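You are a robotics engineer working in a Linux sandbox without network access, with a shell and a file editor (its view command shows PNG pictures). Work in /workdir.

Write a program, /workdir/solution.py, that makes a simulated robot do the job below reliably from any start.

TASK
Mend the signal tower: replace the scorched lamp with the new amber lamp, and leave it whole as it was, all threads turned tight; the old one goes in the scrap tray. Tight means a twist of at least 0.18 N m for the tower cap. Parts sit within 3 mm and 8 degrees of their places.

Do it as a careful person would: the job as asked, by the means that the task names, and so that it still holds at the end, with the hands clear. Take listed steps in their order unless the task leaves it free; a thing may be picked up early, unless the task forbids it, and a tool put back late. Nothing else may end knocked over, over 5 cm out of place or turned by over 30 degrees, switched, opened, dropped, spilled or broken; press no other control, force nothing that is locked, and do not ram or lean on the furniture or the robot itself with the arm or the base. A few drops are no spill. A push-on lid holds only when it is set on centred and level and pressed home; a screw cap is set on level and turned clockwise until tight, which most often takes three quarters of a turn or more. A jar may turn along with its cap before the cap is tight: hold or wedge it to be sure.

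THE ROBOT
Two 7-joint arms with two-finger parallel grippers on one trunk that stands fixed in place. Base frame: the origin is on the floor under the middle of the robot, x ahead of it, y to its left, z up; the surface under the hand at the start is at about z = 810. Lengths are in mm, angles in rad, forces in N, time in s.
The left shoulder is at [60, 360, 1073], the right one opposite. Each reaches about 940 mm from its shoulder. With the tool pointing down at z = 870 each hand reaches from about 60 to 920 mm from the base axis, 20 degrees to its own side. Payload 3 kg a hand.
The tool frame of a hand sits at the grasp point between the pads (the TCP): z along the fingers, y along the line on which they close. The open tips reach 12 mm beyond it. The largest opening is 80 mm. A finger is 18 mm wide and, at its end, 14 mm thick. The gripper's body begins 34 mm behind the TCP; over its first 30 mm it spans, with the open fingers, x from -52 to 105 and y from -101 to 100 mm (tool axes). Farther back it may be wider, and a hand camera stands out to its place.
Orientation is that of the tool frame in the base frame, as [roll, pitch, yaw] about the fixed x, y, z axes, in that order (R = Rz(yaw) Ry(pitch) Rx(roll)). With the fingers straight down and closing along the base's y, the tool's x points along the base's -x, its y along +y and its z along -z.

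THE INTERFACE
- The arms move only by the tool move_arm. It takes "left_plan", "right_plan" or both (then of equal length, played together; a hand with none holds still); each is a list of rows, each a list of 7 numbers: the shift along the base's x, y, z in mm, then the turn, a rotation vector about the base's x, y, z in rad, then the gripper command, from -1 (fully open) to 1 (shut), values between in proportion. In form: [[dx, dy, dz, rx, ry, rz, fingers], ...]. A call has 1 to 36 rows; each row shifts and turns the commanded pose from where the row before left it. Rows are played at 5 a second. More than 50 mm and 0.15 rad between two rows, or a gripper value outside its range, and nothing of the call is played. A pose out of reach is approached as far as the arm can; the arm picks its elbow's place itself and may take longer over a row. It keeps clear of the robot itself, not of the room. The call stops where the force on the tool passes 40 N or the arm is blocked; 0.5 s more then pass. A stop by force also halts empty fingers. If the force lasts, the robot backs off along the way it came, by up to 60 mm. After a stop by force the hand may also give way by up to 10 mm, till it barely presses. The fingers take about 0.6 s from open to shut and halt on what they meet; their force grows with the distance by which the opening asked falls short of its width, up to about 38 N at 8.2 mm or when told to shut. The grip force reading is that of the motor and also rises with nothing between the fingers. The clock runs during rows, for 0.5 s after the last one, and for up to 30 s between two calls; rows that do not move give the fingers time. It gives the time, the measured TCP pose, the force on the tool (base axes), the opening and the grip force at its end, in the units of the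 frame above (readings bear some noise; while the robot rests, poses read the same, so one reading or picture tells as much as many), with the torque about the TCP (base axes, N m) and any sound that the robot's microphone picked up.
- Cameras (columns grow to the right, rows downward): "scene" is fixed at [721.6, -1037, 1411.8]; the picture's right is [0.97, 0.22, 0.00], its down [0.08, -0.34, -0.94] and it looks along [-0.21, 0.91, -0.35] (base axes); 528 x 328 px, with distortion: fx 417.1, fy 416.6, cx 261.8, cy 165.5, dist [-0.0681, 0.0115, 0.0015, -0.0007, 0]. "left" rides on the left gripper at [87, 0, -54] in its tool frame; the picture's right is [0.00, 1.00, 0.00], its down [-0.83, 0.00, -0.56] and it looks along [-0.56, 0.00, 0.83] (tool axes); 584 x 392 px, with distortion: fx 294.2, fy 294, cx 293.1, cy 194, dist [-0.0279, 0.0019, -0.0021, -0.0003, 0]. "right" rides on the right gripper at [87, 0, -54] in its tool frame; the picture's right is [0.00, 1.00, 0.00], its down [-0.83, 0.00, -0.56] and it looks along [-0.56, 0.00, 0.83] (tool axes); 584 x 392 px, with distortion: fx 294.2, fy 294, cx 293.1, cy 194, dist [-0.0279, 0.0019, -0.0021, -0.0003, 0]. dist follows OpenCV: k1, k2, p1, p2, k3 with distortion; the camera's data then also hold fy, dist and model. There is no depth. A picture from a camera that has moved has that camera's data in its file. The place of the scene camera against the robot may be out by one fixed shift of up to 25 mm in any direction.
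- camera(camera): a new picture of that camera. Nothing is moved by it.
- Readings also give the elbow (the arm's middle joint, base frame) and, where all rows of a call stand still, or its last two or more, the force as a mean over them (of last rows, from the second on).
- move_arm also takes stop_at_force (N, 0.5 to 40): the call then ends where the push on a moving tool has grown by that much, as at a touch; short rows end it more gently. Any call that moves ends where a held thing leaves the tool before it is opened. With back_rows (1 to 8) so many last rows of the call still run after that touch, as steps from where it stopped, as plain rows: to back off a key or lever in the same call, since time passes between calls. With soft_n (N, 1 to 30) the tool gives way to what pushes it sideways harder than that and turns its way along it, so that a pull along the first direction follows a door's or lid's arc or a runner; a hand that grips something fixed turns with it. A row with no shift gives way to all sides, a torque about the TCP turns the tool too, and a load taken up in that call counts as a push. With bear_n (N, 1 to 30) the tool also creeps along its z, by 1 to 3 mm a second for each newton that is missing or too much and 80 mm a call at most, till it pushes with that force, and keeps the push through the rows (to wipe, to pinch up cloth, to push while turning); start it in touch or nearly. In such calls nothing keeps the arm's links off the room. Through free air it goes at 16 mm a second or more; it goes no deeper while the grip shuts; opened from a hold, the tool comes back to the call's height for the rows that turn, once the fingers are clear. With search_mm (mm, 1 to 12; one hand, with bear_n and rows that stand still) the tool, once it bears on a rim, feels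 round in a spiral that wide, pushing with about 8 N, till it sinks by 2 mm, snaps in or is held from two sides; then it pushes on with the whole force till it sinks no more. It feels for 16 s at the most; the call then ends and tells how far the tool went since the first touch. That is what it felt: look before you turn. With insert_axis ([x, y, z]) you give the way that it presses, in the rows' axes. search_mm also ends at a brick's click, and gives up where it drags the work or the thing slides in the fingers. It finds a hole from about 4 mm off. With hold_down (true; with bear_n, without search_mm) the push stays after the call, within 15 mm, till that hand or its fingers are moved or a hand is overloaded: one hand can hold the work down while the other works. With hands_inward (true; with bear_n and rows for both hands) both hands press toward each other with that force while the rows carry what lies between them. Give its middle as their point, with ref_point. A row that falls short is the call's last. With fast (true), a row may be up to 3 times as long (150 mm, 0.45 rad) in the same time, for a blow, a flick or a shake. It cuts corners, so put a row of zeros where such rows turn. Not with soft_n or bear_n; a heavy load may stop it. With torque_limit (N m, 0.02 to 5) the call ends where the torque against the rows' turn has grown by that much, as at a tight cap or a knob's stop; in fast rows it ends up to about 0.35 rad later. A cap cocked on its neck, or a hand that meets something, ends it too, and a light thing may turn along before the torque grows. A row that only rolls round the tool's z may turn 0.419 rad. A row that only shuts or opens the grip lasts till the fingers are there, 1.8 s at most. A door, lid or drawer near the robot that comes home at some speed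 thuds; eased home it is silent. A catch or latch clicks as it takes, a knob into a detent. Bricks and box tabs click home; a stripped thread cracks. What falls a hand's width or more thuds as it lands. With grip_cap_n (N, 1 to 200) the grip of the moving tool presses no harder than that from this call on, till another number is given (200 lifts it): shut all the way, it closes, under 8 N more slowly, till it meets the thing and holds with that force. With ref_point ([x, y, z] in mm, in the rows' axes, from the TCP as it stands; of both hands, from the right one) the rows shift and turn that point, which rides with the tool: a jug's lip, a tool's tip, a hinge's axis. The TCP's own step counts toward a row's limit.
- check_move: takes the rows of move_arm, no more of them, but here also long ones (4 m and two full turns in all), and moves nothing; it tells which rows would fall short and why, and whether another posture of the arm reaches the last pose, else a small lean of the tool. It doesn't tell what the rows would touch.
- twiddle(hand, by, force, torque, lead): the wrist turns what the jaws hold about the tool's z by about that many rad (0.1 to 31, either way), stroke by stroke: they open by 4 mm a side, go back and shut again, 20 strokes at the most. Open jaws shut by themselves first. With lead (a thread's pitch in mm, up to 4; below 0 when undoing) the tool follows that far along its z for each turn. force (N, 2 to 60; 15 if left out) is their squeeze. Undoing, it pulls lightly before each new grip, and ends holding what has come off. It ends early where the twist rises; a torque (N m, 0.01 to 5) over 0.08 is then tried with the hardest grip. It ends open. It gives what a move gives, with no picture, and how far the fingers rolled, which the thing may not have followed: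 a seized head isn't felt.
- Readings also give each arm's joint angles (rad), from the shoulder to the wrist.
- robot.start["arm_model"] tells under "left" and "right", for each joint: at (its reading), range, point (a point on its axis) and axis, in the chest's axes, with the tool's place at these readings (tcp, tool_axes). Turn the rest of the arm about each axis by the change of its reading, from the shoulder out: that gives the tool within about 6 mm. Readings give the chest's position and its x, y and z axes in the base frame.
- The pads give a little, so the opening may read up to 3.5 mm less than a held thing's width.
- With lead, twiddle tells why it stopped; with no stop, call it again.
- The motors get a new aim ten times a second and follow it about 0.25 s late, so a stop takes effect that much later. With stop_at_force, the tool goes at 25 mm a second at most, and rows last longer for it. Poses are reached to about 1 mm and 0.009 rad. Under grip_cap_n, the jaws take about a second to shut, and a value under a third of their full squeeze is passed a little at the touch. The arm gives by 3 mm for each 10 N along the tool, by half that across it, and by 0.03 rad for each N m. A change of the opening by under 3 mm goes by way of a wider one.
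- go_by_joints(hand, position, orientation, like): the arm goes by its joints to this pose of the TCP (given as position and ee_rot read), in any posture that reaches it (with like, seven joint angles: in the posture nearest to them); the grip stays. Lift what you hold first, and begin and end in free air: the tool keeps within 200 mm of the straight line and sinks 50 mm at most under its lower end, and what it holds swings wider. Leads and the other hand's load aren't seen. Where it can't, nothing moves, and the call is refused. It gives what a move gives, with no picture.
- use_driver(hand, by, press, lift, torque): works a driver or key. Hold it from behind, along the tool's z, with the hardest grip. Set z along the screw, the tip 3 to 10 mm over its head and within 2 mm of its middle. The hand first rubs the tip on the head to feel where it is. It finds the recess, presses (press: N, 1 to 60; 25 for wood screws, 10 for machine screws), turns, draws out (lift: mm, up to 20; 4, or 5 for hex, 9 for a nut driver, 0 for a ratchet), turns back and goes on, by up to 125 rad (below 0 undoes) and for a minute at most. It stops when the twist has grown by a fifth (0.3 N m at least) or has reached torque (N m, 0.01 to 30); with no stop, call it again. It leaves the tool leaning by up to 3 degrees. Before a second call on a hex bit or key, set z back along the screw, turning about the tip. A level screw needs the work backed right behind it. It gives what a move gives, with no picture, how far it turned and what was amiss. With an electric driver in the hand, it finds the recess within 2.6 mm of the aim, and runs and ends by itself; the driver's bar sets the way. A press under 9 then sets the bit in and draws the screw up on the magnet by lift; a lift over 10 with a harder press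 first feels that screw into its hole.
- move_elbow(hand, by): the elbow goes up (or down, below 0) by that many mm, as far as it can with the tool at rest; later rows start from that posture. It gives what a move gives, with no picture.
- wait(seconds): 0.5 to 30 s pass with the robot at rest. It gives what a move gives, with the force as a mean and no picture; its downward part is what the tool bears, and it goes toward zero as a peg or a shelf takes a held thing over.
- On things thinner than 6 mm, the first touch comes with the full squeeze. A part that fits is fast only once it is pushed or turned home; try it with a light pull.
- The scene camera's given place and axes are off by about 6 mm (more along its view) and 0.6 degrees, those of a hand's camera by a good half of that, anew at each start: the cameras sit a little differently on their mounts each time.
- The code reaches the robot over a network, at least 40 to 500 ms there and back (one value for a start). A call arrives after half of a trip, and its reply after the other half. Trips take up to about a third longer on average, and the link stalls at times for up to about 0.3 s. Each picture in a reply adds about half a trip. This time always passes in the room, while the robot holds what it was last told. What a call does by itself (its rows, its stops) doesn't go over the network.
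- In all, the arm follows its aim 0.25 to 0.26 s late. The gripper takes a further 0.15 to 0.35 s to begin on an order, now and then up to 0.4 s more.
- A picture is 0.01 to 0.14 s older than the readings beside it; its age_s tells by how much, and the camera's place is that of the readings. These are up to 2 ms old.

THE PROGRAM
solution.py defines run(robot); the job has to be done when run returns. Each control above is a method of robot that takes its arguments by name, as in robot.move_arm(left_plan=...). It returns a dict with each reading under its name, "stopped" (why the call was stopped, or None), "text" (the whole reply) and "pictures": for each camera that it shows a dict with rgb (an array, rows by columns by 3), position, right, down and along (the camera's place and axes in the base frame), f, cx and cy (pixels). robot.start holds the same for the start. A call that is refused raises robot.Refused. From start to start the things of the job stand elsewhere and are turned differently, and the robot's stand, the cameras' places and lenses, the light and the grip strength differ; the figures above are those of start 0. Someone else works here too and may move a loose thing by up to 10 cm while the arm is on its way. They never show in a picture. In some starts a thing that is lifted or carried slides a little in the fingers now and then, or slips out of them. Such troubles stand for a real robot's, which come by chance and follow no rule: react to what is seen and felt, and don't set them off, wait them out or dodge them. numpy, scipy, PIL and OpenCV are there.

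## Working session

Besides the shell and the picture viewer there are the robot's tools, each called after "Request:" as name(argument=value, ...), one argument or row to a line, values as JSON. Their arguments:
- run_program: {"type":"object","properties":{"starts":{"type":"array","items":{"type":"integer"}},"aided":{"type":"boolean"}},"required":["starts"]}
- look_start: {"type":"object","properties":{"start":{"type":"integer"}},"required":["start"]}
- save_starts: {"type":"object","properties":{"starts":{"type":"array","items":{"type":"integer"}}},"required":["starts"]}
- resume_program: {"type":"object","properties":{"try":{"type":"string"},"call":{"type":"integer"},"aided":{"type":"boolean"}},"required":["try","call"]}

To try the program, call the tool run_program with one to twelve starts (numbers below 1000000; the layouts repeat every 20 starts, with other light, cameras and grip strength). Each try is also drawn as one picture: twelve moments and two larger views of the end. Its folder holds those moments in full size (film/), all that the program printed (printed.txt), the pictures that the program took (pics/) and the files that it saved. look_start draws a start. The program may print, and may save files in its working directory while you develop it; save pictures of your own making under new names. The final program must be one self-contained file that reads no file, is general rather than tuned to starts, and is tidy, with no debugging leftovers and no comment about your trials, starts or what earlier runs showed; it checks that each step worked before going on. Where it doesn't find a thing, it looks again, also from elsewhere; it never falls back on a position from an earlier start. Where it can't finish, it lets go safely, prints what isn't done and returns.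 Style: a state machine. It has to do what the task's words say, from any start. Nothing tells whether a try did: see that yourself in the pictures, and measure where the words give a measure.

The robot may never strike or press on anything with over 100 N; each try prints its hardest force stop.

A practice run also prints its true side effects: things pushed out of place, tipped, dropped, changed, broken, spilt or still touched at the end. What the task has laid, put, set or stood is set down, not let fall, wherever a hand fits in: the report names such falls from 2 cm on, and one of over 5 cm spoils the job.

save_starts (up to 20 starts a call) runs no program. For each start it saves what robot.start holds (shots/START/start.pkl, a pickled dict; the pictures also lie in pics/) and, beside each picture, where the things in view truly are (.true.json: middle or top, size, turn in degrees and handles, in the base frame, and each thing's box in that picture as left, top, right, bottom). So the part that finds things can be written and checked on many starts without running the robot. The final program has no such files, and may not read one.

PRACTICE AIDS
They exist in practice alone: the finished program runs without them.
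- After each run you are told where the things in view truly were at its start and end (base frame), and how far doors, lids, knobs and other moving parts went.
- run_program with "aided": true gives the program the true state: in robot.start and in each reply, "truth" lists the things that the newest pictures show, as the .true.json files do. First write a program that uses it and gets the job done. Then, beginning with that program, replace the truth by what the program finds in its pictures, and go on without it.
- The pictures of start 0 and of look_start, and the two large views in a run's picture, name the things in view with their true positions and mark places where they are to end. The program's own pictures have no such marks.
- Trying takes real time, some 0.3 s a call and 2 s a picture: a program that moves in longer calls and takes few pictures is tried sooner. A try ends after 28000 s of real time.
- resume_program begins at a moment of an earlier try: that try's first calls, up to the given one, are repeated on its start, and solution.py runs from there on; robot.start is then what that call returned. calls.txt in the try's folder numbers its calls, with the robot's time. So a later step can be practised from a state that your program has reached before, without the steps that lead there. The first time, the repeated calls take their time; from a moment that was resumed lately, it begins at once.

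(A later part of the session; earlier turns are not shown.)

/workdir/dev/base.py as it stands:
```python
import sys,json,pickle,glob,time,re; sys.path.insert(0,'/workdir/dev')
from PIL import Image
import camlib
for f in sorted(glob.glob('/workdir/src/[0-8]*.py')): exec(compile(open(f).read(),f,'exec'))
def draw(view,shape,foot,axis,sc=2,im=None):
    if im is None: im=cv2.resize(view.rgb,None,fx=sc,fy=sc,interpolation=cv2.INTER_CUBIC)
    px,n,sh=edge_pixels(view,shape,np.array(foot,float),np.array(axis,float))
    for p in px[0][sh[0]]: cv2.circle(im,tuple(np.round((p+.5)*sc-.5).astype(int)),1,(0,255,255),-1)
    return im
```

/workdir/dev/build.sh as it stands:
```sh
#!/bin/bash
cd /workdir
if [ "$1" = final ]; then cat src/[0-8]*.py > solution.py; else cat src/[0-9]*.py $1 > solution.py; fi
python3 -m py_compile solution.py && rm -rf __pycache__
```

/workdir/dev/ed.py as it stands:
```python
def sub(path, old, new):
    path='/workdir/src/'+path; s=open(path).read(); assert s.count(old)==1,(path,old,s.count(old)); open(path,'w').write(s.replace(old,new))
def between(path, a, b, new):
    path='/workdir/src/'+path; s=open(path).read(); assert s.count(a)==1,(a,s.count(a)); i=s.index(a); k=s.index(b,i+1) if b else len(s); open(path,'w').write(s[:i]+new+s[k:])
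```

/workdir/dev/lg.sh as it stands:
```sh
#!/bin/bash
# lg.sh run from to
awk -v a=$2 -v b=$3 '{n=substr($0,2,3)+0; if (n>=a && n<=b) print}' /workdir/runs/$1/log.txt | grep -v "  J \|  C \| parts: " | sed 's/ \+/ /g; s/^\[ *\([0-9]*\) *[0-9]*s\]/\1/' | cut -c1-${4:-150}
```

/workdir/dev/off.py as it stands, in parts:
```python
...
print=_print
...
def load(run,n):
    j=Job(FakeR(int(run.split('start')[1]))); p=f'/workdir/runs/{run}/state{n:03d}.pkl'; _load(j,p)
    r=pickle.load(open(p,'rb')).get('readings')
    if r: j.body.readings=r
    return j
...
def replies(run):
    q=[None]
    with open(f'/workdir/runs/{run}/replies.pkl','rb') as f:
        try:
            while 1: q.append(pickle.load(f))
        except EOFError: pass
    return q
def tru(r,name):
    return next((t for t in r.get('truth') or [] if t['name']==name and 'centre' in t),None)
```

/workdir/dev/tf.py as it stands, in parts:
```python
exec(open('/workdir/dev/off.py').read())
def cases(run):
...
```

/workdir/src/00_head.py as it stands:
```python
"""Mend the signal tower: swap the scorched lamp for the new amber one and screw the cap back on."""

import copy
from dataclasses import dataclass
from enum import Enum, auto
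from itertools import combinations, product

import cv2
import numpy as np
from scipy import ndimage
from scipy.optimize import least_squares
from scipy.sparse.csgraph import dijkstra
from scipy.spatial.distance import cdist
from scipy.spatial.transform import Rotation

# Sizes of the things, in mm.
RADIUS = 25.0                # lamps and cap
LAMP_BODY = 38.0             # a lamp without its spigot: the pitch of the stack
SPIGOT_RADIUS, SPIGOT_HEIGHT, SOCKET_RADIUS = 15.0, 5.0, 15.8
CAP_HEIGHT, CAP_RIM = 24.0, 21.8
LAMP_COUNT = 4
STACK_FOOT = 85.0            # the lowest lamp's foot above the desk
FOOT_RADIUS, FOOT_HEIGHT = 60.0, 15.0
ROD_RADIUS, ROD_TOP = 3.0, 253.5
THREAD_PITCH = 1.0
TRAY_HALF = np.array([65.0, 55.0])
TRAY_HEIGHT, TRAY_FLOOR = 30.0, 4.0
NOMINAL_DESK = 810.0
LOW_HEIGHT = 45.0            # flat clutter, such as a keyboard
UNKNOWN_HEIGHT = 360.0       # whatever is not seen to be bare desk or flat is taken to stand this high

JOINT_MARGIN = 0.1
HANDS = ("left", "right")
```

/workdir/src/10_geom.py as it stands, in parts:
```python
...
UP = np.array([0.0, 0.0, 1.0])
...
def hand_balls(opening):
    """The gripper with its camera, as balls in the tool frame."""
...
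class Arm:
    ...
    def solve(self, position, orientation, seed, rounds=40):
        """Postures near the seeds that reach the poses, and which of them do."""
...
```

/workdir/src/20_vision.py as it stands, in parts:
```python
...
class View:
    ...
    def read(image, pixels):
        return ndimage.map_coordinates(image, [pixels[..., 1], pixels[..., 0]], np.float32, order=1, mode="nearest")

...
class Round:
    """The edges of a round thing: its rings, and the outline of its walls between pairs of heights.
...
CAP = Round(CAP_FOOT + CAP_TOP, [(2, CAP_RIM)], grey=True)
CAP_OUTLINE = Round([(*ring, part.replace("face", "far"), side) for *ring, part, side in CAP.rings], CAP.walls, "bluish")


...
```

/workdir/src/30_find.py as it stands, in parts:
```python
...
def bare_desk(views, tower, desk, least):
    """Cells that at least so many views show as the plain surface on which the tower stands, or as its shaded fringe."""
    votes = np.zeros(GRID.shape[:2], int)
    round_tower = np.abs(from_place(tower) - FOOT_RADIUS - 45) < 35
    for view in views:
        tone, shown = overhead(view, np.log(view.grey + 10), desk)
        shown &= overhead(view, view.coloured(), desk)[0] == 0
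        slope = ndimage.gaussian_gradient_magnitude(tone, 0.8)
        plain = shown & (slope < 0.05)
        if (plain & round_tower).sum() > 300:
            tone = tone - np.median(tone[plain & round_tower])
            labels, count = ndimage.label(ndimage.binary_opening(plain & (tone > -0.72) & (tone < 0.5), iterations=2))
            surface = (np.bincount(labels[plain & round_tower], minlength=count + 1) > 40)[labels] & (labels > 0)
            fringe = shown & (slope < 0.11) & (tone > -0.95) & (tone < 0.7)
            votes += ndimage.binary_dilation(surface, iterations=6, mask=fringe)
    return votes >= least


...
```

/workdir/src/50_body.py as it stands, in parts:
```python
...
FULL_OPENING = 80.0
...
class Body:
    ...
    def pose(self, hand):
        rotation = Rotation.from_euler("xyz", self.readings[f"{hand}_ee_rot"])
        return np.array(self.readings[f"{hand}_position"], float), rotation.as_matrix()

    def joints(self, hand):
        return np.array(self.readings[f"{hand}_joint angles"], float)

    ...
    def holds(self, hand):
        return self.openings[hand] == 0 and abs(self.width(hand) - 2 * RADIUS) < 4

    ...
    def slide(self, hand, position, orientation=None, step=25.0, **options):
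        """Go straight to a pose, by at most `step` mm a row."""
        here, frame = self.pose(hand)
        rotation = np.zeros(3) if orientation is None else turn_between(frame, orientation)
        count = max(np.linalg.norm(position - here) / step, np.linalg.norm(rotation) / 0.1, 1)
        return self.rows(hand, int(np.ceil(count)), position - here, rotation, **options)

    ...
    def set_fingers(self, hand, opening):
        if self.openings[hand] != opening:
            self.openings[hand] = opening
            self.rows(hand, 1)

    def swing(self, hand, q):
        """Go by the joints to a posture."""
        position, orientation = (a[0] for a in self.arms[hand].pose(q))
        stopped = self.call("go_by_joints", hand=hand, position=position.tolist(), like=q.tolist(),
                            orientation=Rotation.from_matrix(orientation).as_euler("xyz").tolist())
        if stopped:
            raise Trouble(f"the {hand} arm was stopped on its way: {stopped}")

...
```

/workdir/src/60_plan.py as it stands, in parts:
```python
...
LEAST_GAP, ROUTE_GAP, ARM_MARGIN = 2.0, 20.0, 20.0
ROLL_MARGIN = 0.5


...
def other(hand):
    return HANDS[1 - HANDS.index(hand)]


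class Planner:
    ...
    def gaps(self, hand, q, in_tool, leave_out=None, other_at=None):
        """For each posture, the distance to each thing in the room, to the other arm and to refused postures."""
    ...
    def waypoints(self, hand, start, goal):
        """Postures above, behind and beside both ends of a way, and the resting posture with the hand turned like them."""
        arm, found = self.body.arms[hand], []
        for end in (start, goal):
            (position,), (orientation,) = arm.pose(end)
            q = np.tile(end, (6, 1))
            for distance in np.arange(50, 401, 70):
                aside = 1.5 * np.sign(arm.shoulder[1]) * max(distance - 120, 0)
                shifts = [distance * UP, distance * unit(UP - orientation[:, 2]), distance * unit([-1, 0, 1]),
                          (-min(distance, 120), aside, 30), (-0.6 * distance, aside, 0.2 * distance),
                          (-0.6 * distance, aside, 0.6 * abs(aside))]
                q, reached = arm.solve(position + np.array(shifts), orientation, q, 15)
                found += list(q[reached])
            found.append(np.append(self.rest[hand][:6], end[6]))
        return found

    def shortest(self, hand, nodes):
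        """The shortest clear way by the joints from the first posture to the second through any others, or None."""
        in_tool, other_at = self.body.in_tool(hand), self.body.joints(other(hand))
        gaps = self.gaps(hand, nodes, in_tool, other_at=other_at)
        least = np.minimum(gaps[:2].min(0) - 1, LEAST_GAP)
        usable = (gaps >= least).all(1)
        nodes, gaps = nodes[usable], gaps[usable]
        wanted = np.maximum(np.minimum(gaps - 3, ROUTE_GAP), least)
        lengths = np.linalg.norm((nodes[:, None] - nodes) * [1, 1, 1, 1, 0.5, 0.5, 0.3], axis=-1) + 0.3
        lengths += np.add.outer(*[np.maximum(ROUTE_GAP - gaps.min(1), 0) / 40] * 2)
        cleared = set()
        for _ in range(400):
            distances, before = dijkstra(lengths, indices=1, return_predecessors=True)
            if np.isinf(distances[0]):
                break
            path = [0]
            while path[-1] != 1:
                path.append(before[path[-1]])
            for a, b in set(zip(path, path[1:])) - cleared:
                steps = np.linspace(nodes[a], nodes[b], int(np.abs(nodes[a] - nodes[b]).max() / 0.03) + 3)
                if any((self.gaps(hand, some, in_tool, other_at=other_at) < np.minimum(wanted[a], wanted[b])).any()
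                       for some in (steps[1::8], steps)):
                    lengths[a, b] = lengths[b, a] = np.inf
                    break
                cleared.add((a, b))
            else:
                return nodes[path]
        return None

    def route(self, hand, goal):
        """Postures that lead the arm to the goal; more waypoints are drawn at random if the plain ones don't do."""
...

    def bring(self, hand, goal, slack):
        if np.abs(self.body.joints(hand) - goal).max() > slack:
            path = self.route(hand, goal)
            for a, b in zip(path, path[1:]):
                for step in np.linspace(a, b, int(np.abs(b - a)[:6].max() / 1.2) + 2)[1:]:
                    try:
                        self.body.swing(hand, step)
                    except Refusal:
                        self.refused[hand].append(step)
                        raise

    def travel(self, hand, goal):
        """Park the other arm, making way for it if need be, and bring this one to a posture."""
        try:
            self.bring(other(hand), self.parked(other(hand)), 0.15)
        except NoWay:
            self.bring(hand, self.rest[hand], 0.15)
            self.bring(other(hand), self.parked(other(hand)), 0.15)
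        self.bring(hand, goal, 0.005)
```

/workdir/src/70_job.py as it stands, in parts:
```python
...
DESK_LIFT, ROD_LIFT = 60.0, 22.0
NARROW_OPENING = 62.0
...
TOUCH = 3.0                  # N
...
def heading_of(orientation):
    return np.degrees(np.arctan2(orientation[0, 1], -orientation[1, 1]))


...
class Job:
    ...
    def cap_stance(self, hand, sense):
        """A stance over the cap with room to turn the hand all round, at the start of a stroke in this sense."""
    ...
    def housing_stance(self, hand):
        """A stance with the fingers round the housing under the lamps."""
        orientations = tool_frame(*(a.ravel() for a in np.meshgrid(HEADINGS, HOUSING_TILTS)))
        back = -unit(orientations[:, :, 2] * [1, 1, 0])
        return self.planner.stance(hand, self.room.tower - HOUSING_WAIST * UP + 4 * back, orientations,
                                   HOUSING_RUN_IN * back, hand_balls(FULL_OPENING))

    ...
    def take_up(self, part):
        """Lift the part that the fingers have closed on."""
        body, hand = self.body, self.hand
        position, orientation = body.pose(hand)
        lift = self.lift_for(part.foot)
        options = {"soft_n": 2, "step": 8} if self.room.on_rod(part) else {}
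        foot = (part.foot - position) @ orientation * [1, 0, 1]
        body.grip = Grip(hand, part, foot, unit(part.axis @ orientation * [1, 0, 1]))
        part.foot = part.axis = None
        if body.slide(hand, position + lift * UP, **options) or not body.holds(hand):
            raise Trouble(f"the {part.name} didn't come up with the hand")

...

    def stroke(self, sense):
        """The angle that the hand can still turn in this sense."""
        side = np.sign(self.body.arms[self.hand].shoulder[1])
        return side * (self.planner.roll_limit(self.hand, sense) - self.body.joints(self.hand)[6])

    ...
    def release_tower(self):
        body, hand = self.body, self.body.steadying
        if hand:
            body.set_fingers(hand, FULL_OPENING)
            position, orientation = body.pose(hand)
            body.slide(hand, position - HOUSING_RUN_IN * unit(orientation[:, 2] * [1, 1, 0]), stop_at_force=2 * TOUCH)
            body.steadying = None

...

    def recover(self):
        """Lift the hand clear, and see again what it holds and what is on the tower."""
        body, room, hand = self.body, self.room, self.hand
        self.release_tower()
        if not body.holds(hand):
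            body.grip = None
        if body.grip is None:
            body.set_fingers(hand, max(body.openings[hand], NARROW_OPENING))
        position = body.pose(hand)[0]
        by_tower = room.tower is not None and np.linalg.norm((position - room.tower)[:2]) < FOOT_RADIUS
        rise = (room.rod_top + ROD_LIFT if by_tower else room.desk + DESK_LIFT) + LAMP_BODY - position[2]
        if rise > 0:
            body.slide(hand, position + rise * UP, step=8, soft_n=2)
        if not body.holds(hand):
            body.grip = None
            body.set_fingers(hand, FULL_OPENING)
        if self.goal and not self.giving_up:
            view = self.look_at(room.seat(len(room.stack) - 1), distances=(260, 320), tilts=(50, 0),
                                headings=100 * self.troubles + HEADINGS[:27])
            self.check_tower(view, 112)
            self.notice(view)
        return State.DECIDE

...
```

```bash
cd /workdir; python3 - <<'E'
exec(open('/workdir/dev/ed.py').read())
between('60_plan.py','    def bring(','    def travel(','''    def swing(self, hand, start, goal, halvings=2):
        """Go from one posture to the next; a step that the robot refuses is halved."""
        try:
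            self.body.swing(hand, goal)
        except Refusal:
            if not halvings:
                self.refused[hand].append(goal)
                raise
            for a, b in pairwise(np.linspace(start, goal, 3)):
                self.swing(hand, a, b, halvings - 1)

    def bring(self, hand, goal, slack):
        if np.abs(self.body.joints(hand) - goal).max() > slack:
            for a, b in pairwise(self.route(hand, goal)):
                for step in pairwise(np.linspace(a, b, int(np.abs(b - a).max() / LONGEST_SWING) + 2)):
                    self.swing(hand, *step)

''')
sub('60_plan.py','ROLL_MARGIN = 0.5\n','ROLL_MARGIN, LONGEST_SWING = 0.5, 1.3        # rad\n')
sub('60_plan.py','set(zip(path, path[1:]))','set(pairwise(path))')
sub('00_head.py','combinations, product','combinations, pairwise, product')
sub('60_plan.py','"""Postures above, behind and beside both ends of a way, and the resting posture with the hand turned like them."""','"""Postures above, behind and beside both ends of a way, and the one of rest with the hand turned likewise."""')
sub('70_job.py','''        """Lift the part that the fingers have closed on."""
''','''        """Lift the part that the fingers have closed on. Should they lose it and catch the rod, the load stops them."""
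''')
sub('70_job.py','''        if body.slide(hand, position + lift * UP, **options) or not body.holds(hand):''','''        if body.slide(hand, position + lift * UP, stop_at_force=2 * TOUCH, **options) or not body.holds(hand):''')
between('70_job.py','    def recover(self):','        if self.goal and not self.giving_up:','''    def recover(self):
        """Lift the hand clear, and see again what it holds and what is on the tower."""
        body, room, hand = self.body, self.room, self.hand
        self.release_tower()
        if not (body.grip and body.holds(hand) and self.lift_clear() and body.holds(hand)):
            body.grip = None
            body.set_fingers(hand, max(body.openings[hand], NARROW_OPENING))
            self.lift_clear()
            body.set_fingers(hand, FULL_OPENING)
''')
sub('70_job.py','''    def stroke(self, sense):''','''    def lift_clear(self):
        """Raise the hand above the rod or the desk; returns whether it got there."""
        room, position = self.room, self.body.pose(self.hand)[0]
        by_tower = room.tower is not None and np.linalg.norm((position - room.tower)[:2]) < FOOT_RADIUS
        rise = (room.rod_top + ROD_LIFT if by_tower else room.desk + DESK_LIFT) + LAMP_BODY - position[2]
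        return rise < 0 or not self.body.slide(self.hand, position + rise * UP, step=8, soft_n=2,
                                               stop_at_force=3 * TOUCH)

    def stroke(self, sense):''')
sub('30_find.py','"""Cells that at least so many views show as the plain surface on which the tower stands, or as its shaded fringe."""','"""Cells that at least so many views show as the plain surface under the tower, or as its shaded fringe."""')
sub('20_vision.py','''CAP_OUTLINE = Round([(*ring, part.replace("face", "far"), side) for *ring, part, side in CAP.rings], CAP.walls, "bluish")''','''CAP_OUTLINE = Round([(*ring, part.replace("face", "far"), side) for *ring, part, side in CAP.rings],
                    CAP.walls, "bluish")''')
E
awk 'length>120 {print FILENAME": "FNR": "length}' src/[0-8]*.py; cat > dev/e13.py <<'E'

RESUME = ("022_start32", STATE)
E
ls runs/022_start32/state*; dev/lg.sh 022_start32 112 116
```

```text
runs/022_start32/state027.pkl
runs/022_start32/state080.pkl
runs/022_start32/state095.pkl
runs/022_start32/state105.pkl
runs/022_start32/state115.pkl
runs/022_start32/state131.pkl
runs/022_start32/state141.pkl
runs/022_start32/state145.pkl
runs/022_start32/state160.pkl
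runs/022_start32/state171.pkl
runs/022_start32/state184.pkl
runs/022_start32/state192.pkl
runs/022_start32/state206.pkl
runs/022_start32/state217.pkl
runs/022_start32/state230.pkl
runs/022_start32/state283.pkl
112 M l 1 [0. 0. 0.] r0.00 -> [558.6, -72.9, 837.0] F [-0.4, 0.6, 0.8] Mz 0.0 w 79.8 
113 M l 3 [ 0. 0. 60.] r0.00 -> [559.0, -72.7, 895.9] F [-0.1, -0.1, 0.4] Mz 0.0 w 79.8 stop_a=6.0 
115 TAKE scorched lamp
115 go take the scorched lamp left h-110 t46 cost 0.52
```

```bash
cd /workdir; cat > dev/e13.py <<'E'

RESUME = ("022_start32", 115)
E
dev/build.sh dev/e13.py
```

```text
(no output)
```

Request:
resume_program(
  try="022_start32",
  call=115,
  aided=true,
)

```text
start 32: the program ran to its end; ended at 755 s after 202 calls; force stops 0; side effects: none; picture: runs/025_start32/film.png
truly, at the start (base frame, mm): blue lamp middle [680.0, 30.0, 916.0], turned -90.0 degrees; green lamp middle [680.0, 30.0, 954.0], turned -90.0 degrees; amber lamp middle [746.0, -41.0, 831.0], turned -139.0 degrees; red lamp middle [680.0, 30.0, 1030.0], turned -90.0 degrees; tower cap middle [680.0, 30.0, 1059.0], turned -90.0 degrees; scorched lamp middle [680.0, 30.0, 992.0], turned -90.0 degrees; scrap tray top [700.0, -200.0, 814.0], turned -93.0 degrees; near mouse wheel middle [900.0, 164.0, 1142.0], turned to 0.0 degrees (shut 0.0, open 360.0)
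truly, at the end (base frame, mm): blue lamp middle [679.0, 30.0, 916.0], turned -87.0 degrees; green lamp middle [679.0, 30.0, 954.0], turned -87.0 degrees; amber lamp middle [679.0, 30.0, 992.0], turned -118.0 degrees; red lamp middle [678.0, 30.0, 1030.0], turned -107.0 degrees; tower cap middle [678.0, 30.0, 1059.0], turned 103.0 degrees; scorched lamp middle [689.0, -198.0, 835.0], turned 17.0 degrees; scrap tray top [700.0, -200.0, 814.0], turned -93.0 degrees
truly, parts that move: near mouse wheel turns from 0 (shut) to 360 (open) degrees: 0 at the start, 0 to 0 on the way, 0 at the end; near computer button slides from 0 (shut) to 2 (open) mm: -0 at the start, -0 to -0 on the way, -0 at the end; stabiliser button slides from 0 (shut) to 2 (open) mm: -0 at the start, -0 to -0 on the way, -0 at the end
[124] TAKE: the scorched lamp didn't come up with the hand
[317] The tower is mended.
[317] END mended True troubles 1 t real 828
```

```bash
cd /workdir; dev/lg.sh 025_start32 121 142 220; cat > /tmp/t9.py <<'E'
exec(open('/workdir/dev/off.py').read())
q=replies('025_start32')
for i in range(6,14): print(i+115,q[i][0],q[i][2].get('t'),tru(q[i][2],'blue lamp') and tru(q[i][2],'blue lamp')['centre'])
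E
python3 /tmp/t9.py
```

```text
121 M l 5 [ 0.2 0. -114.9] r0.01 -> [679.3, 30.6, 997.9] F [-0.1, 0.0, 0.2] Mz 0.01 w 79.5 stop_a=6.0 
122 M l 1 [ 1.2 0.3 -0. ] r0.00 -> [680.6, 31.4, 997.6] F [0.3, -1.0, 0.1] Mz 0.0 w 79.5 
123 M l 1 [0. 0. 0.] r0.00 -> [680.4, 31.4, 997.4] F [-0.1, 0.6, 0.2] Mz 0.0 w 48.9 
124 M l 15 [ 0. 0. 114.5] r0.00 -> [679.7, 31.0, 1041.8] F [-2.5, 0.6, -0.3] Mz -0.04 w 5.8 stop_a=6.0 soft_n=2 in row 8 (left hand): the force on the tool changed by as much as was asked; the commanded pose now li
124 !! TAKE: the scorched lamp didn't come up with the hand
124 RECOVER 
125 M l 1 [0. 0. 0.] r0.00 -> [680.1, 31.5, 1041.9] F [0.2, 0.4, 0.0] Mz -0.03 w 61.6 
126 M l 11 [ 0. 0. 81.5] r0.00 -> [680.3, 31.7, 1123.2] F [0.1, 0.6, 0.5] Mz -0.01 w 61.6 soft_n=2 stop_a=9.0 
127 M l 1 [0. 0. 0.] r0.00 -> [680.2, 31.6, 1123.0] F [0.3, 0.2, -0.1] Mz 0.01 w 79.5 
127 go look from left h-80 t50 cost 0.97
130 tower [679.1 30.4 894.9] [ 0.1 0.4 -0.6] standing:0.35 standing:0.39 standing:0.85
130 TAKE scorched lamp
130 go take the scorched lamp left h-110 t46 cost 0.50
133 tower [678.9 31. 894.9] [-0.1 1. -0.6] standing:0.98 standing:0.25
134 M l 1 [-0.2 0.5 0. ] r0.00 -> [678.3, 30.8, 1112.7] F [0.4, 0.4, -0.5] Mz 0.01 w 79.5 stop_a=6.0 
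135 M l 5 [ 0.6 0.2 -114.8] r0.00 -> [679.9, 30.5, 996.2] F [0.1, -0.8, -0.9] Mz 0.04 w 79.5 stop_a=6.0 
136 M l 1 [-1. 0.5 1.7] r0.01 -> [678.7, 30.3, 998.7] F [-0.3, 0.3, 0.3] Mz -0.01 w 79.5 
137 M l 1 [0. 0. 0.] r0.00 -> [678.8, 30.4, 998.4] F [0.1, 0.0, 0.1] Mz 0.01 w 48.3 
138 M l 15 [ 0. 0. 114.5] r0.00 -> [679.1, 30.6, 1112.6] F [0.4, 0.1, -1.1] Mz 0.01 w 48.3 stop_a=6.0 soft_n=2 
138 SCRAP 
138 go look from left h0 t46 cost 0.95
121 move_arm 280.1 [680.0, 30.0, 917.0]
122 move_arm 281.1 [680.0, 30.0, 917.0]
123 move_arm 282.9 [680.0, 30.0, 917.0]
124 move_arm 285.9 [679.0, 30.0, 917.0]
125 move_arm 287.8 [679.0, 30.0, 917.0]
126 move_arm 291.8 [679.0, 30.0, 917.0]
127 move_arm 293.3 [679.0, 30.0, 917.0]
128 go_by_joints 296.1 [679.0, 30.0, 917.0]
```

```bash
cd /workdir; dev/build.sh
```

```text
(no output)
```

Request:
run_program(
  starts=[31,35,41,42,43,44,45,46,47,48,53,57],
  aided=true,
)

```text
start 31: the program ran to its end; ended at 733 s after 318 calls; force stops 0; side effects: none; picture: runs/026_start31/film.png
truly, at the start (base frame, mm): blue lamp middle [630.0, -20.0, 916.0], turned -90.0 degrees; green lamp middle [630.0, -20.0, 954.0], turned -90.0 degrees; amber lamp middle [611.0, 80.0, 831.0], turned -126.0 degrees; red lamp middle [630.0, -20.0, 1030.0], turned -90.0 degrees; tower cap middle [630.0, -20.0, 1059.0], turned -90.0 degrees; scorched lamp middle [630.0, -20.0, 992.0], turned -90.0 degrees; scrap tray top [650.0, -250.0, 814.0], turned -93.0 degrees; near mouse wheel middle [850.0, 114.0, 1142.0], turned to 0.0 degrees (shut 0.0, open 360.0); near computer button middle [808.0, 108.0, 1048.0], slid to -0.0 (shut 0.0, open 2.0); scrap tray middle [650.0, -250.0, 825.0], turned -93.0 degrees; near mouse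 middle [868.0, 137.0, 1137.0], turned -128.0 degrees
truly, at the end (base frame, mm): blue lamp middle [631.0, -21.0, 916.0], turned -92.0 degrees; green lamp middle [631.0, -21.0, 954.0], turned -92.0 degrees; amber lamp middle [631.0, -21.0, 992.0], turned -139.0 degrees; red lamp middle [631.0, -21.0, 1030.0], turned -133.0 degrees; tower cap middle [631.0, -21.0, 1059.0], turned -1.0 degrees; scorched lamp middle [650.0, -251.0, 835.0], turned 150.0 degrees; scrap tray top [650.0, -250.0, 814.0], turned -93.0 degrees
truly, parts that move: near mouse wheel turns from 0 (shut) to 360 (open) degrees: 0 at the start, 0 to 0 on the way, 0 at the end; near computer button slides from 0 (shut) to 2 (open) mm: -0 at the start, -0 to -0 on the way, -0 at the end; stabiliser button slides from 0 (shut) to 2 (open) mm: -0 at the start, -0 to -0 on the way, -0 at the end; near monitor turns from 0 (shut) to 15 (open) degrees: -0 at the start, -0 to -0 on the way, -0 at the end
[79] UNSCREW: the cap didn't come up with the hand
[318] The tower is mended.
[318] END mended True troubles 1 t real 1751

start 35: the program ran to its end; ended at 614 s after 213 calls; force stops 0; side effects: none; picture: runs/026_start35/film.png
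truly, at the start (base frame, mm): blue lamp middle [530.0, 30.0, 916.0], turned -90.0 degrees; green lamp middle [530.0, 30.0, 954.0], turned -90.0 degrees; amber lamp middle [479.0, 111.0, 831.0], turned 22.0 degrees; red lamp middle [530.0, 30.0, 1030.0], turned -90.0 degrees; tower cap middle [530.0, 30.0, 1059.0], turned -90.0 degrees; scorched lamp middle [530.0, 30.0, 992.0], turned -90.0 degrees; scrap tray top [550.0, -200.0, 814.0], turned -93.0 degrees; near mouse wheel middle [750.0, 164.0, 1142.0], turned to 0.0 degrees (shut 0.0, open 360.0); near mouse middle [768.0, 187.0, 1137.0], turned -128.0 degrees; near computer button middle [708.0, 158.0, 1048.0], slid to -0.0 (shut 0.0, open 2.0); stabiliser button middle [739.0, 296.0, 879.0], slid to -0.0 (shut 0.0, open 2.0)
truly, at the end (base frame, mm): blue lamp middle [529.0, 30.0, 916.0], turned -91.0 degrees; green lamp middle [529.0, 30.0, 954.0], turned -91.0 degrees; amber lamp middle [479.0, 111.0, 831.0], turned 22.0 degrees; red lamp middle [529.0, 30.0, 1030.0], turned -91.0 degrees; tower cap middle [529.0, 30.0, 1059.0], turned -91.0 degrees; scorched lamp middle [529.0, 30.0, 992.0], turned -91.0 degrees; scrap tray top [550.0, -200.0, 814.0], turned -93.0 degrees
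truly, parts that move: near mouse wheel turns from 0 (shut) to 360 (open) degrees: 0 at the start, 0 to 0 on the way, 0 at the end; near computer button slides from 0 (shut) to 2 (open) mm: -0 at the start, -0 to -0 on the way, -0 at the end; stabiliser button slides from 0 (shut) to 2 (open) mm: -0 at the start, -0 to -0 on the way, -0 at the end; near monitor turns from 0 (shut) to 15 (open) degrees: -0 at the start, -0 to -0 on the way, -0 at the end
[37] UNSCREW: no clear place for a hand to turn the cap
[49] UNSCREW: no clear place for a hand to turn the cap
[60] UNSCREW: no clear place for a hand to turn the cap
[78] UNSCREW: no clear place for a hand to turn the cap
[90] UNSCREW: no clear place for a hand to turn the cap
[101] UNSCREW: no clear place for a hand to turn the cap
[119] UNSCREW: no clear place for a hand to turn the cap
[130] UNSCREW: no clear place for a hand to turn the cap
[143] UNSCREW: no clear place for a hand to turn the cap
[155] UNSCREW: no clear place for a hand to turn the cap
[172] UNSCREW: no clear place for a hand to turn the cap
[183] UNSCREW: no clear place for a hand to turn the cap
[196] UNSCREW: no clear place for a hand to turn the cap
[207] UNSCREW: no clear place for a hand to turn the cap
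[213] Not done: the new lamp is not in its place; the scorched lamp is not in the tray; the cap has not been tightened; the work has not passed its last check
[213] END mended False troubles 14 t real 1052

start 41: the program ran to its end; ended at 754 s after 302 calls; force stops 0; side effects: none; picture: runs/026_start41/film.png
truly, at the start (base frame, mm): blue lamp middle [730.0, 30.0, 916.0], turned -90.0 degrees; green lamp middle [730.0, 30.0, 954.0], turned -90.0 degrees; amber lamp middle [790.0, 134.0, 831.0], turned -175.0 degrees; red lamp middle [730.0, 30.0, 1030.0], turned -90.0 degrees; tower cap middle [730.0, 30.0, 1059.0], turned -90.0 degrees; scorched lamp middle [730.0, 30.0, 992.0], turned -90.0 degrees; scrap tray top [750.0, -200.0, 814.0], turned -93.0 degrees; near computer button middle [908.0, 158.0, 1048.0], slid to -0.0 (shut 0.0, open 2.0); near mouse middle [968.0, 187.0, 1137.0], turned -128.0 degrees; scrap tray middle [750.0, -200.0, 825.0], turned -93.0 degrees
truly, at the end (base frame, mm): blue lamp middle [729.0, 32.0, 916.0], turned -93.0 degrees; green lamp middle [729.0, 32.0, 954.0], turned -93.0 degrees; amber lamp middle [729.0, 32.0, 992.0], turned 144.0 degrees; red lamp middle [729.0, 32.0, 1030.0], turned -45.0 degrees; tower cap middle [729.0, 32.0, 1059.0], turned 25.0 degrees; scorched lamp middle [743.0, -202.0, 835.0], turned -153.0 degrees; scrap tray top [750.0, -200.0, 814.0], turned -93.0 degrees
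truly, parts that move: near computer button slides from 0 (shut) to 2 (open) mm: -0 at the start, -0 to -0 on the way, -0 at the end; stabiliser button slides from 0 (shut) to 2 (open) mm: -0 at the start, -0 to -0 on the way, -0 at the end; near monitor turns from 0 (shut) to 15 (open) degrees: -0 at the start, -0 to -0 on the way, -0 at the end
[169] THREAD: the new lamp doesn't go down the rod
[302] The tower is mended.
[302] END mended True troubles 1 t real 1750

start 42: the program ran to its end; ended at 622 s after 287 calls; force stops 0; side effects: none; picture: runs/026_start42/film.png
truly, at the start (base frame, mm): blue lamp middle [730.0, 30.0, 916.0], turned -90.0 degrees; green lamp middle [730.0, 30.0, 954.0], turned -90.0 degrees; amber lamp middle [599.0, 160.0, 831.0], turned 78.0 degrees; red lamp middle [730.0, 30.0, 1030.0], turned -90.0 degrees; tower cap middle [730.0, 30.0, 1059.0], turned -90.0 degrees; scorched lamp middle [730.0, 30.0, 992.0], turned -90.0 degrees; scrap tray top [750.0, -200.0, 814.0], turned -93.0 degrees; near computer button middle [908.0, 158.0, 1048.0], slid to -0.0 (shut 0.0, open 2.0); near mouse middle [968.0, 187.0, 1137.0], turned -128.0 degrees
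truly, at the end (base frame, mm): blue lamp middle [729.0, 30.0, 916.0], turned -93.0 degrees; green lamp middle [729.0, 30.0, 954.0], turned -93.0 degrees; amber lamp middle [729.0, 30.0, 992.0], turned 115.0 degrees; red lamp middle [729.0, 30.0, 1030.0], turned 48.0 degrees; tower cap middle [729.0, 30.0, 1059.0], turned 47.0 degrees; scorched lamp middle [740.0, -199.0, 835.0], turned -150.0 degrees; scrap tray top [750.0, -200.0, 814.0], turned -93.0 degrees
truly, parts that move: near computer button slides from 0 (shut) to 2 (open) mm: -0 at the start, -0 to -0 on the way, -0 at the end; stabiliser button slides from 0 (shut) to 2 (open) mm: -0 at the start, -0 to -0 on the way, -0 at the end
[287] The tower is mended.
[287] END mended True troubles 0 t real 1379

start 43: the program ran to its end; ended at 714 s after 278 calls; force stops 0; side effects: none; picture: runs/026_start43/film.png
truly, at the start (base frame, mm): blue lamp middle [630.0, 130.0, 916.0], turned -90.0 degrees; green lamp middle [630.0, 130.0, 954.0], turned -90.0 degrees; amber lamp middle [539.0, 103.0, 831.0], turned -102.0 degrees; red lamp middle [630.0, 130.0, 1030.0], turned -90.0 degrees; tower cap middle [630.0, 130.0, 1059.0], turned -90.0 degrees; scorched lamp middle [630.0, 130.0, 992.0], turned -90.0 degrees; scrap tray top [650.0, -100.0, 814.0], turned -93.0 degrees; near mouse wheel middle [850.0, 264.0, 1142.0], turned to 0.0 degrees (shut 0.0, open 360.0); near computer button middle [808.0, 258.0, 1048.0], slid to -0.0 (shut 0.0, open 2.0); near mouse middle [868.0, 287.0, 1137.0], turned -128.0 degrees
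truly, at the end (base frame, mm): blue lamp middle [627.0, 133.0, 916.0], turned -93.0 degrees; green lamp middle [627.0, 133.0, 954.0], turned -93.0 degrees; amber lamp middle [627.0, 133.0, 992.0], turned -42.0 degrees; red lamp middle [627.0, 133.0, 1030.0], turned -74.0 degrees; tower cap middle [627.0, 133.0, 1059.0], turned 109.0 degrees; scorched lamp middle [639.0, -99.0, 835.0], turned 27.0 degrees; scrap tray top [650.0, -100.0, 814.0], turned -93.0 degrees
truly, parts that move: near mouse wheel turns from 0 (shut) to 360 (open) degrees: 0 at the start, 0 to 0 on the way, 0 at the end; near computer button slides from 0 (shut) to 2 (open) mm: -0 at the start, -0 to -0 on the way, -0 at the end; stabiliser button slides from 0 (shut) to 2 (open) mm: -0 at the start, -0 to -0 on the way, -0 at the end
[278] The tower is mended.
[278] END mended True troubles 0 t real 1700

start 44: the program ran to its end; ended at 639 s after 271 calls; force stops 0; side effects: none; picture: runs/026_start44/film.png
truly, at the start (base frame, mm): blue lamp middle [680.0, -20.0, 916.0], turned -90.0 degrees; green lamp middle [680.0, -20.0, 954.0], turned -90.0 degrees; amber lamp middle [716.0, 70.0, 831.0], turned 153.0 degrees; red lamp middle [680.0, -20.0, 1030.0], turned -90.0 degrees; tower cap middle [680.0, -20.0, 1059.0], turned -90.0 degrees; scorched lamp middle [680.0, -20.0, 992.0], turned -90.0 degrees; scrap tray top [700.0, -250.0, 814.0], turned -93.0 degrees; near mouse wheel middle [900.0, 114.0, 1142.0], turned to 0.0 degrees (shut 0.0, open 360.0); near mouse middle [918.0, 137.0, 1137.0], turned -128.0 degrees; near computer button middle [858.0, 108.0, 1048.0], slid to -0.0 (shut 0.0, open 2.0)
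truly, at the end (base frame, mm): blue lamp middle [679.0, -20.0, 916.0], turned -95.0 degrees; green lamp middle [678.0, -20.0, 954.0], turned -95.0 degrees; amber lamp middle [678.0, -20.0, 992.0], turned 121.0 degrees; red lamp middle [678.0, -20.0, 1030.0], turned -87.0 degrees; tower cap middle [679.0, -20.0, 1059.0], turned 113.0 degrees; scorched lamp middle [700.0, -254.0, 835.0], turned -153.0 degrees; scrap tray top [700.0, -250.0, 814.0], turned -93.0 degrees
truly, parts that move: near mouse wheel turns from 0 (shut) to 360 (open) degrees: 0 at the start, 0 to 0 on the way, 0 at the end; near computer button slides from 0 (shut) to 2 (open) mm: -0 at the start, -0 to -0 on the way, -0 at the end; stabiliser button slides from 0 (shut) to 2 (open) mm: -0 at the start, -0 to -0 on the way, -0 at the end
[271] The tower is mended.
[271] END mended True troubles 0 t real 1623

start 45: the program ran to its end; ended at 689 s after 290 calls; force stops 0; side effects: none; picture: runs/026_start45/film.png
truly, at the start (base frame, mm): blue lamp middle [630.0, 80.0, 916.0], turned -90.0 degrees; green lamp middle [630.0, 80.0, 954.0], turned -90.0 degrees; amber lamp middle [724.0, 109.0, 831.0], turned -74.0 degrees; red lamp middle [630.0, 80.0, 1030.0], turned -90.0 degrees; tower cap middle [630.0, 80.0, 1059.0], turned -90.0 degrees; scorched lamp middle [630.0, 80.0, 992.0], turned -90.0 degrees; scrap tray top [650.0, -150.0, 814.0], turned -93.0 degrees; near mouse wheel middle [850.0, 214.0, 1142.0], turned to 0.0 degrees (shut 0.0, open 360.0); near computer button middle [808.0, 208.0, 1048.0], slid to -0.0 (shut 0.0, open 2.0); near mouse middle [868.0, 237.0, 1137.0], turned -128.0 degrees; scrap tray middle [650.0, -150.0, 825.0],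 turned -93.0 degrees
truly, at the end (base frame, mm): blue lamp middle [628.0, 80.0, 916.0], turned -91.0 degrees; green lamp middle [628.0, 79.0, 954.0], turned -90.0 degrees; amber lamp middle [628.0, 79.0, 992.0], turned -19.0 degrees; red lamp middle [628.0, 79.0, 1030.0], turned -91.0 degrees; tower cap middle [628.0, 80.0, 1059.0], turned 44.0 degrees; scorched lamp middle [650.0, -154.0, 835.0], turned 49.0 degrees; scrap tray top [650.0, -150.0, 814.0], turned -93.0 degrees
truly, parts that move: near mouse wheel turns from 0 (shut) to 360 (open) degrees: 0 at the start, 0 to 0 on the way, 0 at the end; near computer button slides from 0 (shut) to 2 (open) mm: -0 at the start, -0 to -0 on the way, -0 at the end; stabiliser button slides from 0 (shut) to 2 (open) mm: -0 at the start, -0 to -0 on the way, -0 at the end; near monitor turns from 0 (shut) to 15 (open) degrees: -0 at the start, -0 to -0 on the way, -0 at the end
[290] The tower is mended.
[290] END mended True troubles 0 t real 1673

start 46: the program ran to its end; ended at 752 s after 316 calls; force stops 0; side effects: none; picture: runs/026_start46/film.png
truly, at the start (base frame, mm): blue lamp middle [730.0, 30.0, 916.0], turned -90.0 degrees; green lamp middle [730.0, 30.0, 954.0], turned -90.0 degrees; amber lamp middle [807.0, 89.0, 831.0], turned 66.0 degrees; red lamp middle [730.0, 30.0, 1030.0], turned -90.0 degrees; tower cap middle [730.0, 30.0, 1059.0], turned -90.0 degrees; scorched lamp middle [730.0, 30.0, 992.0], turned -90.0 degrees; scrap tray top [750.0, -200.0, 814.0], turned -93.0 degrees; near computer button middle [908.0, 158.0, 1048.0], slid to -0.0 (shut 0.0, open 2.0); near mouse middle [968.0, 187.0, 1137.0], turned -128.0 degrees
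truly, at the end (base frame, mm): blue lamp middle [728.0, 28.0, 916.0], turned -93.0 degrees; green lamp middle [728.0, 28.0, 954.0], turned -93.0 degrees; amber lamp middle [728.0, 28.0, 992.0], turned 84.0 degrees; red lamp middle [728.0, 28.0, 1030.0], turned 56.0 degrees; tower cap middle [728.0, 28.0, 1059.0], turned 33.0 degrees; scorched lamp middle [739.0, -201.0, 835.0], turned -152.0 degrees; scrap tray top [750.0, -200.0, 814.0], turned -93.0 degrees
truly, parts that move: near computer button slides from 0 (shut) to 2 (open) mm: -0 at the start, -0 to -0 on the way, -0 at the end; stabiliser button slides from 0 (shut) to 2 (open) mm: -0 at the start, -0 to -0 on the way, -0 at the end; near monitor turns from 0 (shut) to 15 (open) degrees: -0 at the start, -0 to -0 on the way, -0 at the end
[183] THREAD: the new lamp doesn't go down the rod
[316] The tower is mended.
[316] END mended True troubles 1 t real 1760

start 47: the program ran to its end; ended at 749 s after 282 calls; force stops 0; side effects: none; picture: runs/026_start47/film.png
truly, at the start (base frame, mm): blue lamp middle [630.0, 80.0, 916.0], turned -90.0 degrees; green lamp middle [630.0, 80.0, 954.0], turned -90.0 degrees; amber lamp middle [541.0, 262.0, 831.0], turned 45.0 degrees; red lamp middle [630.0, 80.0, 1030.0], turned -90.0 degrees; tower cap middle [630.0, 80.0, 1059.0], turned -90.0 degrees; scorched lamp middle [630.0, 80.0, 992.0], turned -90.0 degrees; scrap tray top [650.0, -150.0, 814.0], turned -93.0 degrees; near mouse wheel middle [850.0, 214.0, 1142.0], turned to 0.0 degrees (shut 0.0, open 360.0); near computer button middle [808.0, 208.0, 1048.0], slid to -0.0 (shut 0.0, open 2.0); near mouse middle [868.0, 237.0, 1137.0], turned -128.0 degrees
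truly, at the end (base frame, mm): blue lamp middle [628.0, 80.0, 916.0], turned -89.0 degrees; green lamp middle [628.0, 80.0, 954.0], turned -89.0 degrees; amber lamp middle [628.0, 80.0, 992.0], turned 97.0 degrees; red lamp middle [628.0, 80.0, 1030.0], turned -34.0 degrees; tower cap middle [628.0, 80.0, 1059.0], turned 103.0 degrees; scorched lamp middle [641.0, -149.0, 835.0], turned -141.0 degrees; scrap tray top [650.0, -150.0, 814.0], turned -93.0 degrees
truly, parts that move: near mouse wheel turns from 0 (shut) to 360 (open) degrees: 0 at the start, 0 to 0 on the way, 0 at the end; near computer button slides from 0 (shut) to 2 (open) mm: -0 at the start, -0 to -0 on the way, -0 at the end; stabiliser button slides from 0 (shut) to 2 (open) mm: -0 at the start, -0 to -0 on the way, -0 at the end
[282] The tower is mended.
[282] END mended True troubles 0 t real 1567

start 48: the program ran to its end; ended at 639 s after 290 calls; force stops 0; side effects: none; picture: runs/026_start48/film.png
truly, at the start (base frame, mm): blue lamp middle [630.0, -20.0, 916.0], turned -90.0 degrees; green lamp middle [630.0, -20.0, 954.0], turned -90.0 degrees; amber lamp middle [661.0, 159.0, 831.0], turned 48.0 degrees; red lamp middle [630.0, -20.0, 1030.0], turned -90.0 degrees; tower cap middle [630.0, -20.0, 1059.0], turned -90.0 degrees; scorched lamp middle [630.0, -20.0, 992.0], turned -90.0 degrees; scrap tray top [650.0, -250.0, 814.0], turned -93.0 degrees; near mouse wheel middle [850.0, 114.0, 1142.0], turned to 0.0 degrees (shut 0.0, open 360.0); near mouse middle [868.0, 137.0, 1137.0], turned -128.0 degrees; near computer button middle [808.0, 108.0, 1048.0], slid to -0.0 (shut 0.0, open 2.0); scrap tray middle [650.0, -250.0, 825.0], turned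 -93.0 degrees
truly, at the end (base frame, mm): blue lamp middle [628.0, -21.0, 916.0], turned -95.0 degrees; green lamp middle [628.0, -21.0, 954.0], turned -95.0 degrees; amber lamp middle [628.0, -22.0, 992.0], turned -4.0 degrees; red lamp middle [628.0, -22.0, 1030.0], turned -67.0 degrees; tower cap middle [628.0, -21.0, 1059.0], turned -5.0 degrees; scorched lamp middle [650.0, -252.0, 835.0], turned 68.0 degrees; scrap tray top [650.0, -250.0, 814.0], turned -93.0 degrees
truly, parts that move: near mouse wheel turns from 0 (shut) to 360 (open) degrees: 0 at the start, 0 to 0 on the way, 0 at the end; near computer button slides from 0 (shut) to 2 (open) mm: -0 at the start, -0 to -0 on the way, -0 at the end; stabiliser button slides from 0 (shut) to 2 (open) mm: -0 at the start, -0 to -0 on the way, -0 at the end; near monitor turns from 0 (shut) to 15 (open) degrees: -0 at the start, -0 to -0 on the way, -0 at the end
[290] The tower is mended.
[290] END mended True troubles 0 t real 1621

start 53: the program ran to its end; ended at 651 s after 273 calls; force stops 0; side effects: none; picture: runs/026_start53/film.png
truly, at the start (base frame, mm): blue lamp middle [580.0, 130.0, 916.0], turned -90.0 degrees; green lamp middle [580.0, 130.0, 954.0], turned -90.0 degrees; amber lamp middle [628.0, 329.0, 831.0], turned 91.0 degrees; red lamp middle [580.0, 130.0, 1030.0], turned -90.0 degrees; tower cap middle [580.0, 130.0, 1059.0], turned -90.0 degrees; scorched lamp middle [580.0, 130.0, 992.0], turned -90.0 degrees; scrap tray top [600.0, -100.0, 814.0], turned -93.0 degrees; near computer button middle [758.0, 258.0, 1048.0], slid to -0.0 (shut 0.0, open 2.0); near mouse middle [818.0, 287.0, 1137.0], turned -128.0 degrees
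truly, at the end (base frame, mm): blue lamp middle [580.0, 130.0, 916.0], turned -91.0 degrees; green lamp middle [580.0, 130.0, 954.0], turned -91.0 degrees; amber lamp middle [580.0, 130.0, 992.0], turned 140.0 degrees; red lamp middle [580.0, 129.0, 1030.0], turned -95.0 degrees; tower cap middle [580.0, 129.0, 1059.0], turned -3.0 degrees; scorched lamp middle [598.0, -102.0, 835.0], turned 49.0 degrees; scrap tray top [600.0, -100.0, 814.0], turned -93.0 degrees
truly, parts that move: near computer button slides from 0 (shut) to 2 (open) mm: -0 at the start, -0 to -0 on the way, -0 at the end; stabiliser button slides from 0 (shut) to 2 (open) mm: -0 at the start, -0 to -0 on the way, -0 at the end
[273] The tower is mended.
[273] END mended True troubles 0 t real 1573

start 57: the program ran to its end; ended at 696 s after 273 calls; force stops 0; side effects: none; picture: runs/026_start57/film.png
truly, at the start (base frame, mm): blue lamp middle [630.0, 80.0, 916.0], turned -90.0 degrees; green lamp middle [630.0, 80.0, 954.0], turned -90.0 degrees; amber lamp middle [512.0, 185.0, 831.0], turned -108.0 degrees; red lamp middle [630.0, 80.0, 1030.0], turned -90.0 degrees; tower cap middle [630.0, 80.0, 1059.0], turned -90.0 degrees; scorched lamp middle [630.0, 80.0, 992.0], turned -90.0 degrees; scrap tray top [650.0, -150.0, 814.0], turned -93.0 degrees; near mouse wheel middle [850.0, 214.0, 1142.0], turned to 0.0 degrees (shut 0.0, open 360.0); near computer button middle [808.0, 208.0, 1048.0], slid to -0.0 (shut 0.0, open 2.0); near mouse middle [868.0, 237.0, 1137.0], turned -128.0 degrees; scrap tray middle [650.0, -150.0, 825.0], turned -93.0 degrees
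truly, at the end (base frame, mm): blue lamp middle [630.0, 79.0, 916.0], turned -90.0 degrees; green lamp middle [630.0, 79.0, 954.0], turned -90.0 degrees; amber lamp middle [630.0, 79.0, 992.0], turned -127.0 degrees; red lamp middle [629.0, 79.0, 1030.0], turned -79.0 degrees; tower cap middle [630.0, 79.0, 1059.0], turned 78.0 degrees; scorched lamp middle [647.0, -152.0, 835.0], turned -141.0 degrees; scrap tray top [650.0, -150.0, 814.0], turned -93.0 degrees
truly, parts that move: near mouse wheel turns from 0 (shut) to 360 (open) degrees: 0 at the start, 0 to 0 on the way, 0 at the end; near computer button slides from 0 (shut) to 2 (open) mm: -0 at the start, -0 to -0 on the way, -0 at the end; near monitor turns from 0 (shut) to 15 (open) degrees: -0 at the start, -0 to -0 on the way, -0 at the end; stabiliser button slides from 0 (shut) to 2 (open) mm: -0 at the start, -0 to -0 on the way, -0 at the end
[273] The tower is mended.
[273] END mended True troubles 0 t real 1826
```

```bash
cd /workdir; dev/lg.sh 026_start35 28 62 170 | grep -v " M "; ls runs/026_start35/state* | head -3; cat > /tmp/t10.py <<'E'
exec(open('/workdir/dev/off.py').read())
np.set_printoptions(precision=2)
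run='026_start35'; j=load(run,int(sorted(glob.glob(f'/workdir/runs/{run}/state*.pkl'))[0][-7:-4]))
pl=j.planner
def work(s): return j.body.arms[s.hand].solve(s.position,s.orientation,s.hover)[0][0]
rest=dict(pl.rest)
for h in HANDS:
    o=other(h)
    hs=j.housing_stance(o); cs=j.cap_stance(h,1)
    print('turner',h,'cap',cs.cost,work(cs),'housing',hs.cost,heading_of(hs.orientation),work(hs))
    print('  gaps',pl.gaps(h,work(cs)[None],hand_balls(80),j.cap,work(hs))[0,-1])
    pl.rest[o]=work(hs); c2=j.cap_stance(h,1); pl.rest.update(rest)
    print('  cap given housing',c2 and (c2.cost,work(c2)))
    pl.rest[h]=work(cs); h2=j.housing_stance(o); pl.rest.update(rest)
    print('  housing given cap',h2 and (h2.cost,heading_of(h2.orientation),work(h2)))
    if h2:
        pl.rest[o]=work(h2); c2=j.cap_stance(h,1); pl.rest.update(rest)
        print('     then cap',c2 and (c2.cost,work(c2)))
E
timeout 500 python3 -u /tmp/t10.py
```

```text
32 tower [529.6 30.2 895.5] [-0.4 0.2 1. ]
32 mounts {'left': [-2.4, -1.0, -2.9, -3.9, 0.4, -1.2], 'right': [3.5, 1.4, 2.3, -1.5, 3.5, -3.3]} ['blue lamp', 'green lamp', 'new lamp', 'red lamp', 'cap']
32 UNSCREW 
32 go steady the tower left h60 t83 cost 1.55
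37 !! UNSCREW: no clear place for a hand to turn the cap
37 RECOVER 
40 go look from left h40 t50 cost 0.96
43 tower [529.3 30.4 895.5] [-0.7 0.4 1. ] standing:0.82 standing:0.34
43 UNSCREW 
43 go steady the tower left h60 t83 cost 1.52
49 !! UNSCREW: no clear place for a hand to turn the cap
49 RECOVER 
52 go look from left h40 t50 cost 0.96
55 tower [529.4 30. 895.5] [-0.6 -0. 1. ] standing:0.82 standing:0.53
55 UNSCREW 
55 go steady the tower left h60 t83 cost 1.52
60 !! UNSCREW: no clear place for a hand to turn the cap
60 RECOVER 
runs/026_start35/state032.pkl
runs/026_start35/state043.pkl
runs/026_start35/state055.pkl
turner left cap 0.3983983681785359 [ 0.61  0.08  0.    1.98 -0.    1.07 -3.05] housing 1.8578896942620367 -20.0 [ 0.93  0.6   0.08  2.06 -1.73  1.4  -0.49]
  gaps 13.970237908581225
  cap given housing (np.float64(0.6140850503375878), array([ 0.61,  0.08,  0.  ,  1.98, -0.  ,  1.07, -3.05]))
  housing given cap (np.float64(2.0559682275275453), np.float64(-19.999999999999996), array([ 0.96,  0.64,  0.07,  2.05, -1.76,  1.48, -0.46]))
     then cap (np.float64(0.4781177788050548), array([ 0.61,  0.08,  0.  ,  1.98, -0.  ,  1.07, -3.05]))
turner right cap 0.3161279806943141 [ 0.69  0.19 -0.    1.84  0.    1.11  1.57] housing 1.5499665363588409 59.99999999999999 [ 0.87  0.79  0.13  1.7  -1.2   1.79 -0.56]
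  gaps -9.977180157129297
  cap given housing None
  housing given cap (np.float64(2.282181585304192), np.float64(29.999999999999996), array([ 0.87,  0.61,  0.11,  2.1 , -1.66,  1.56, -0.44]))
     then cap (np.float64(0.8220203241762363), array([ 0.69,  0.19, -0.  ,  1.84,  0.  ,  1.11,  1.57]))
```

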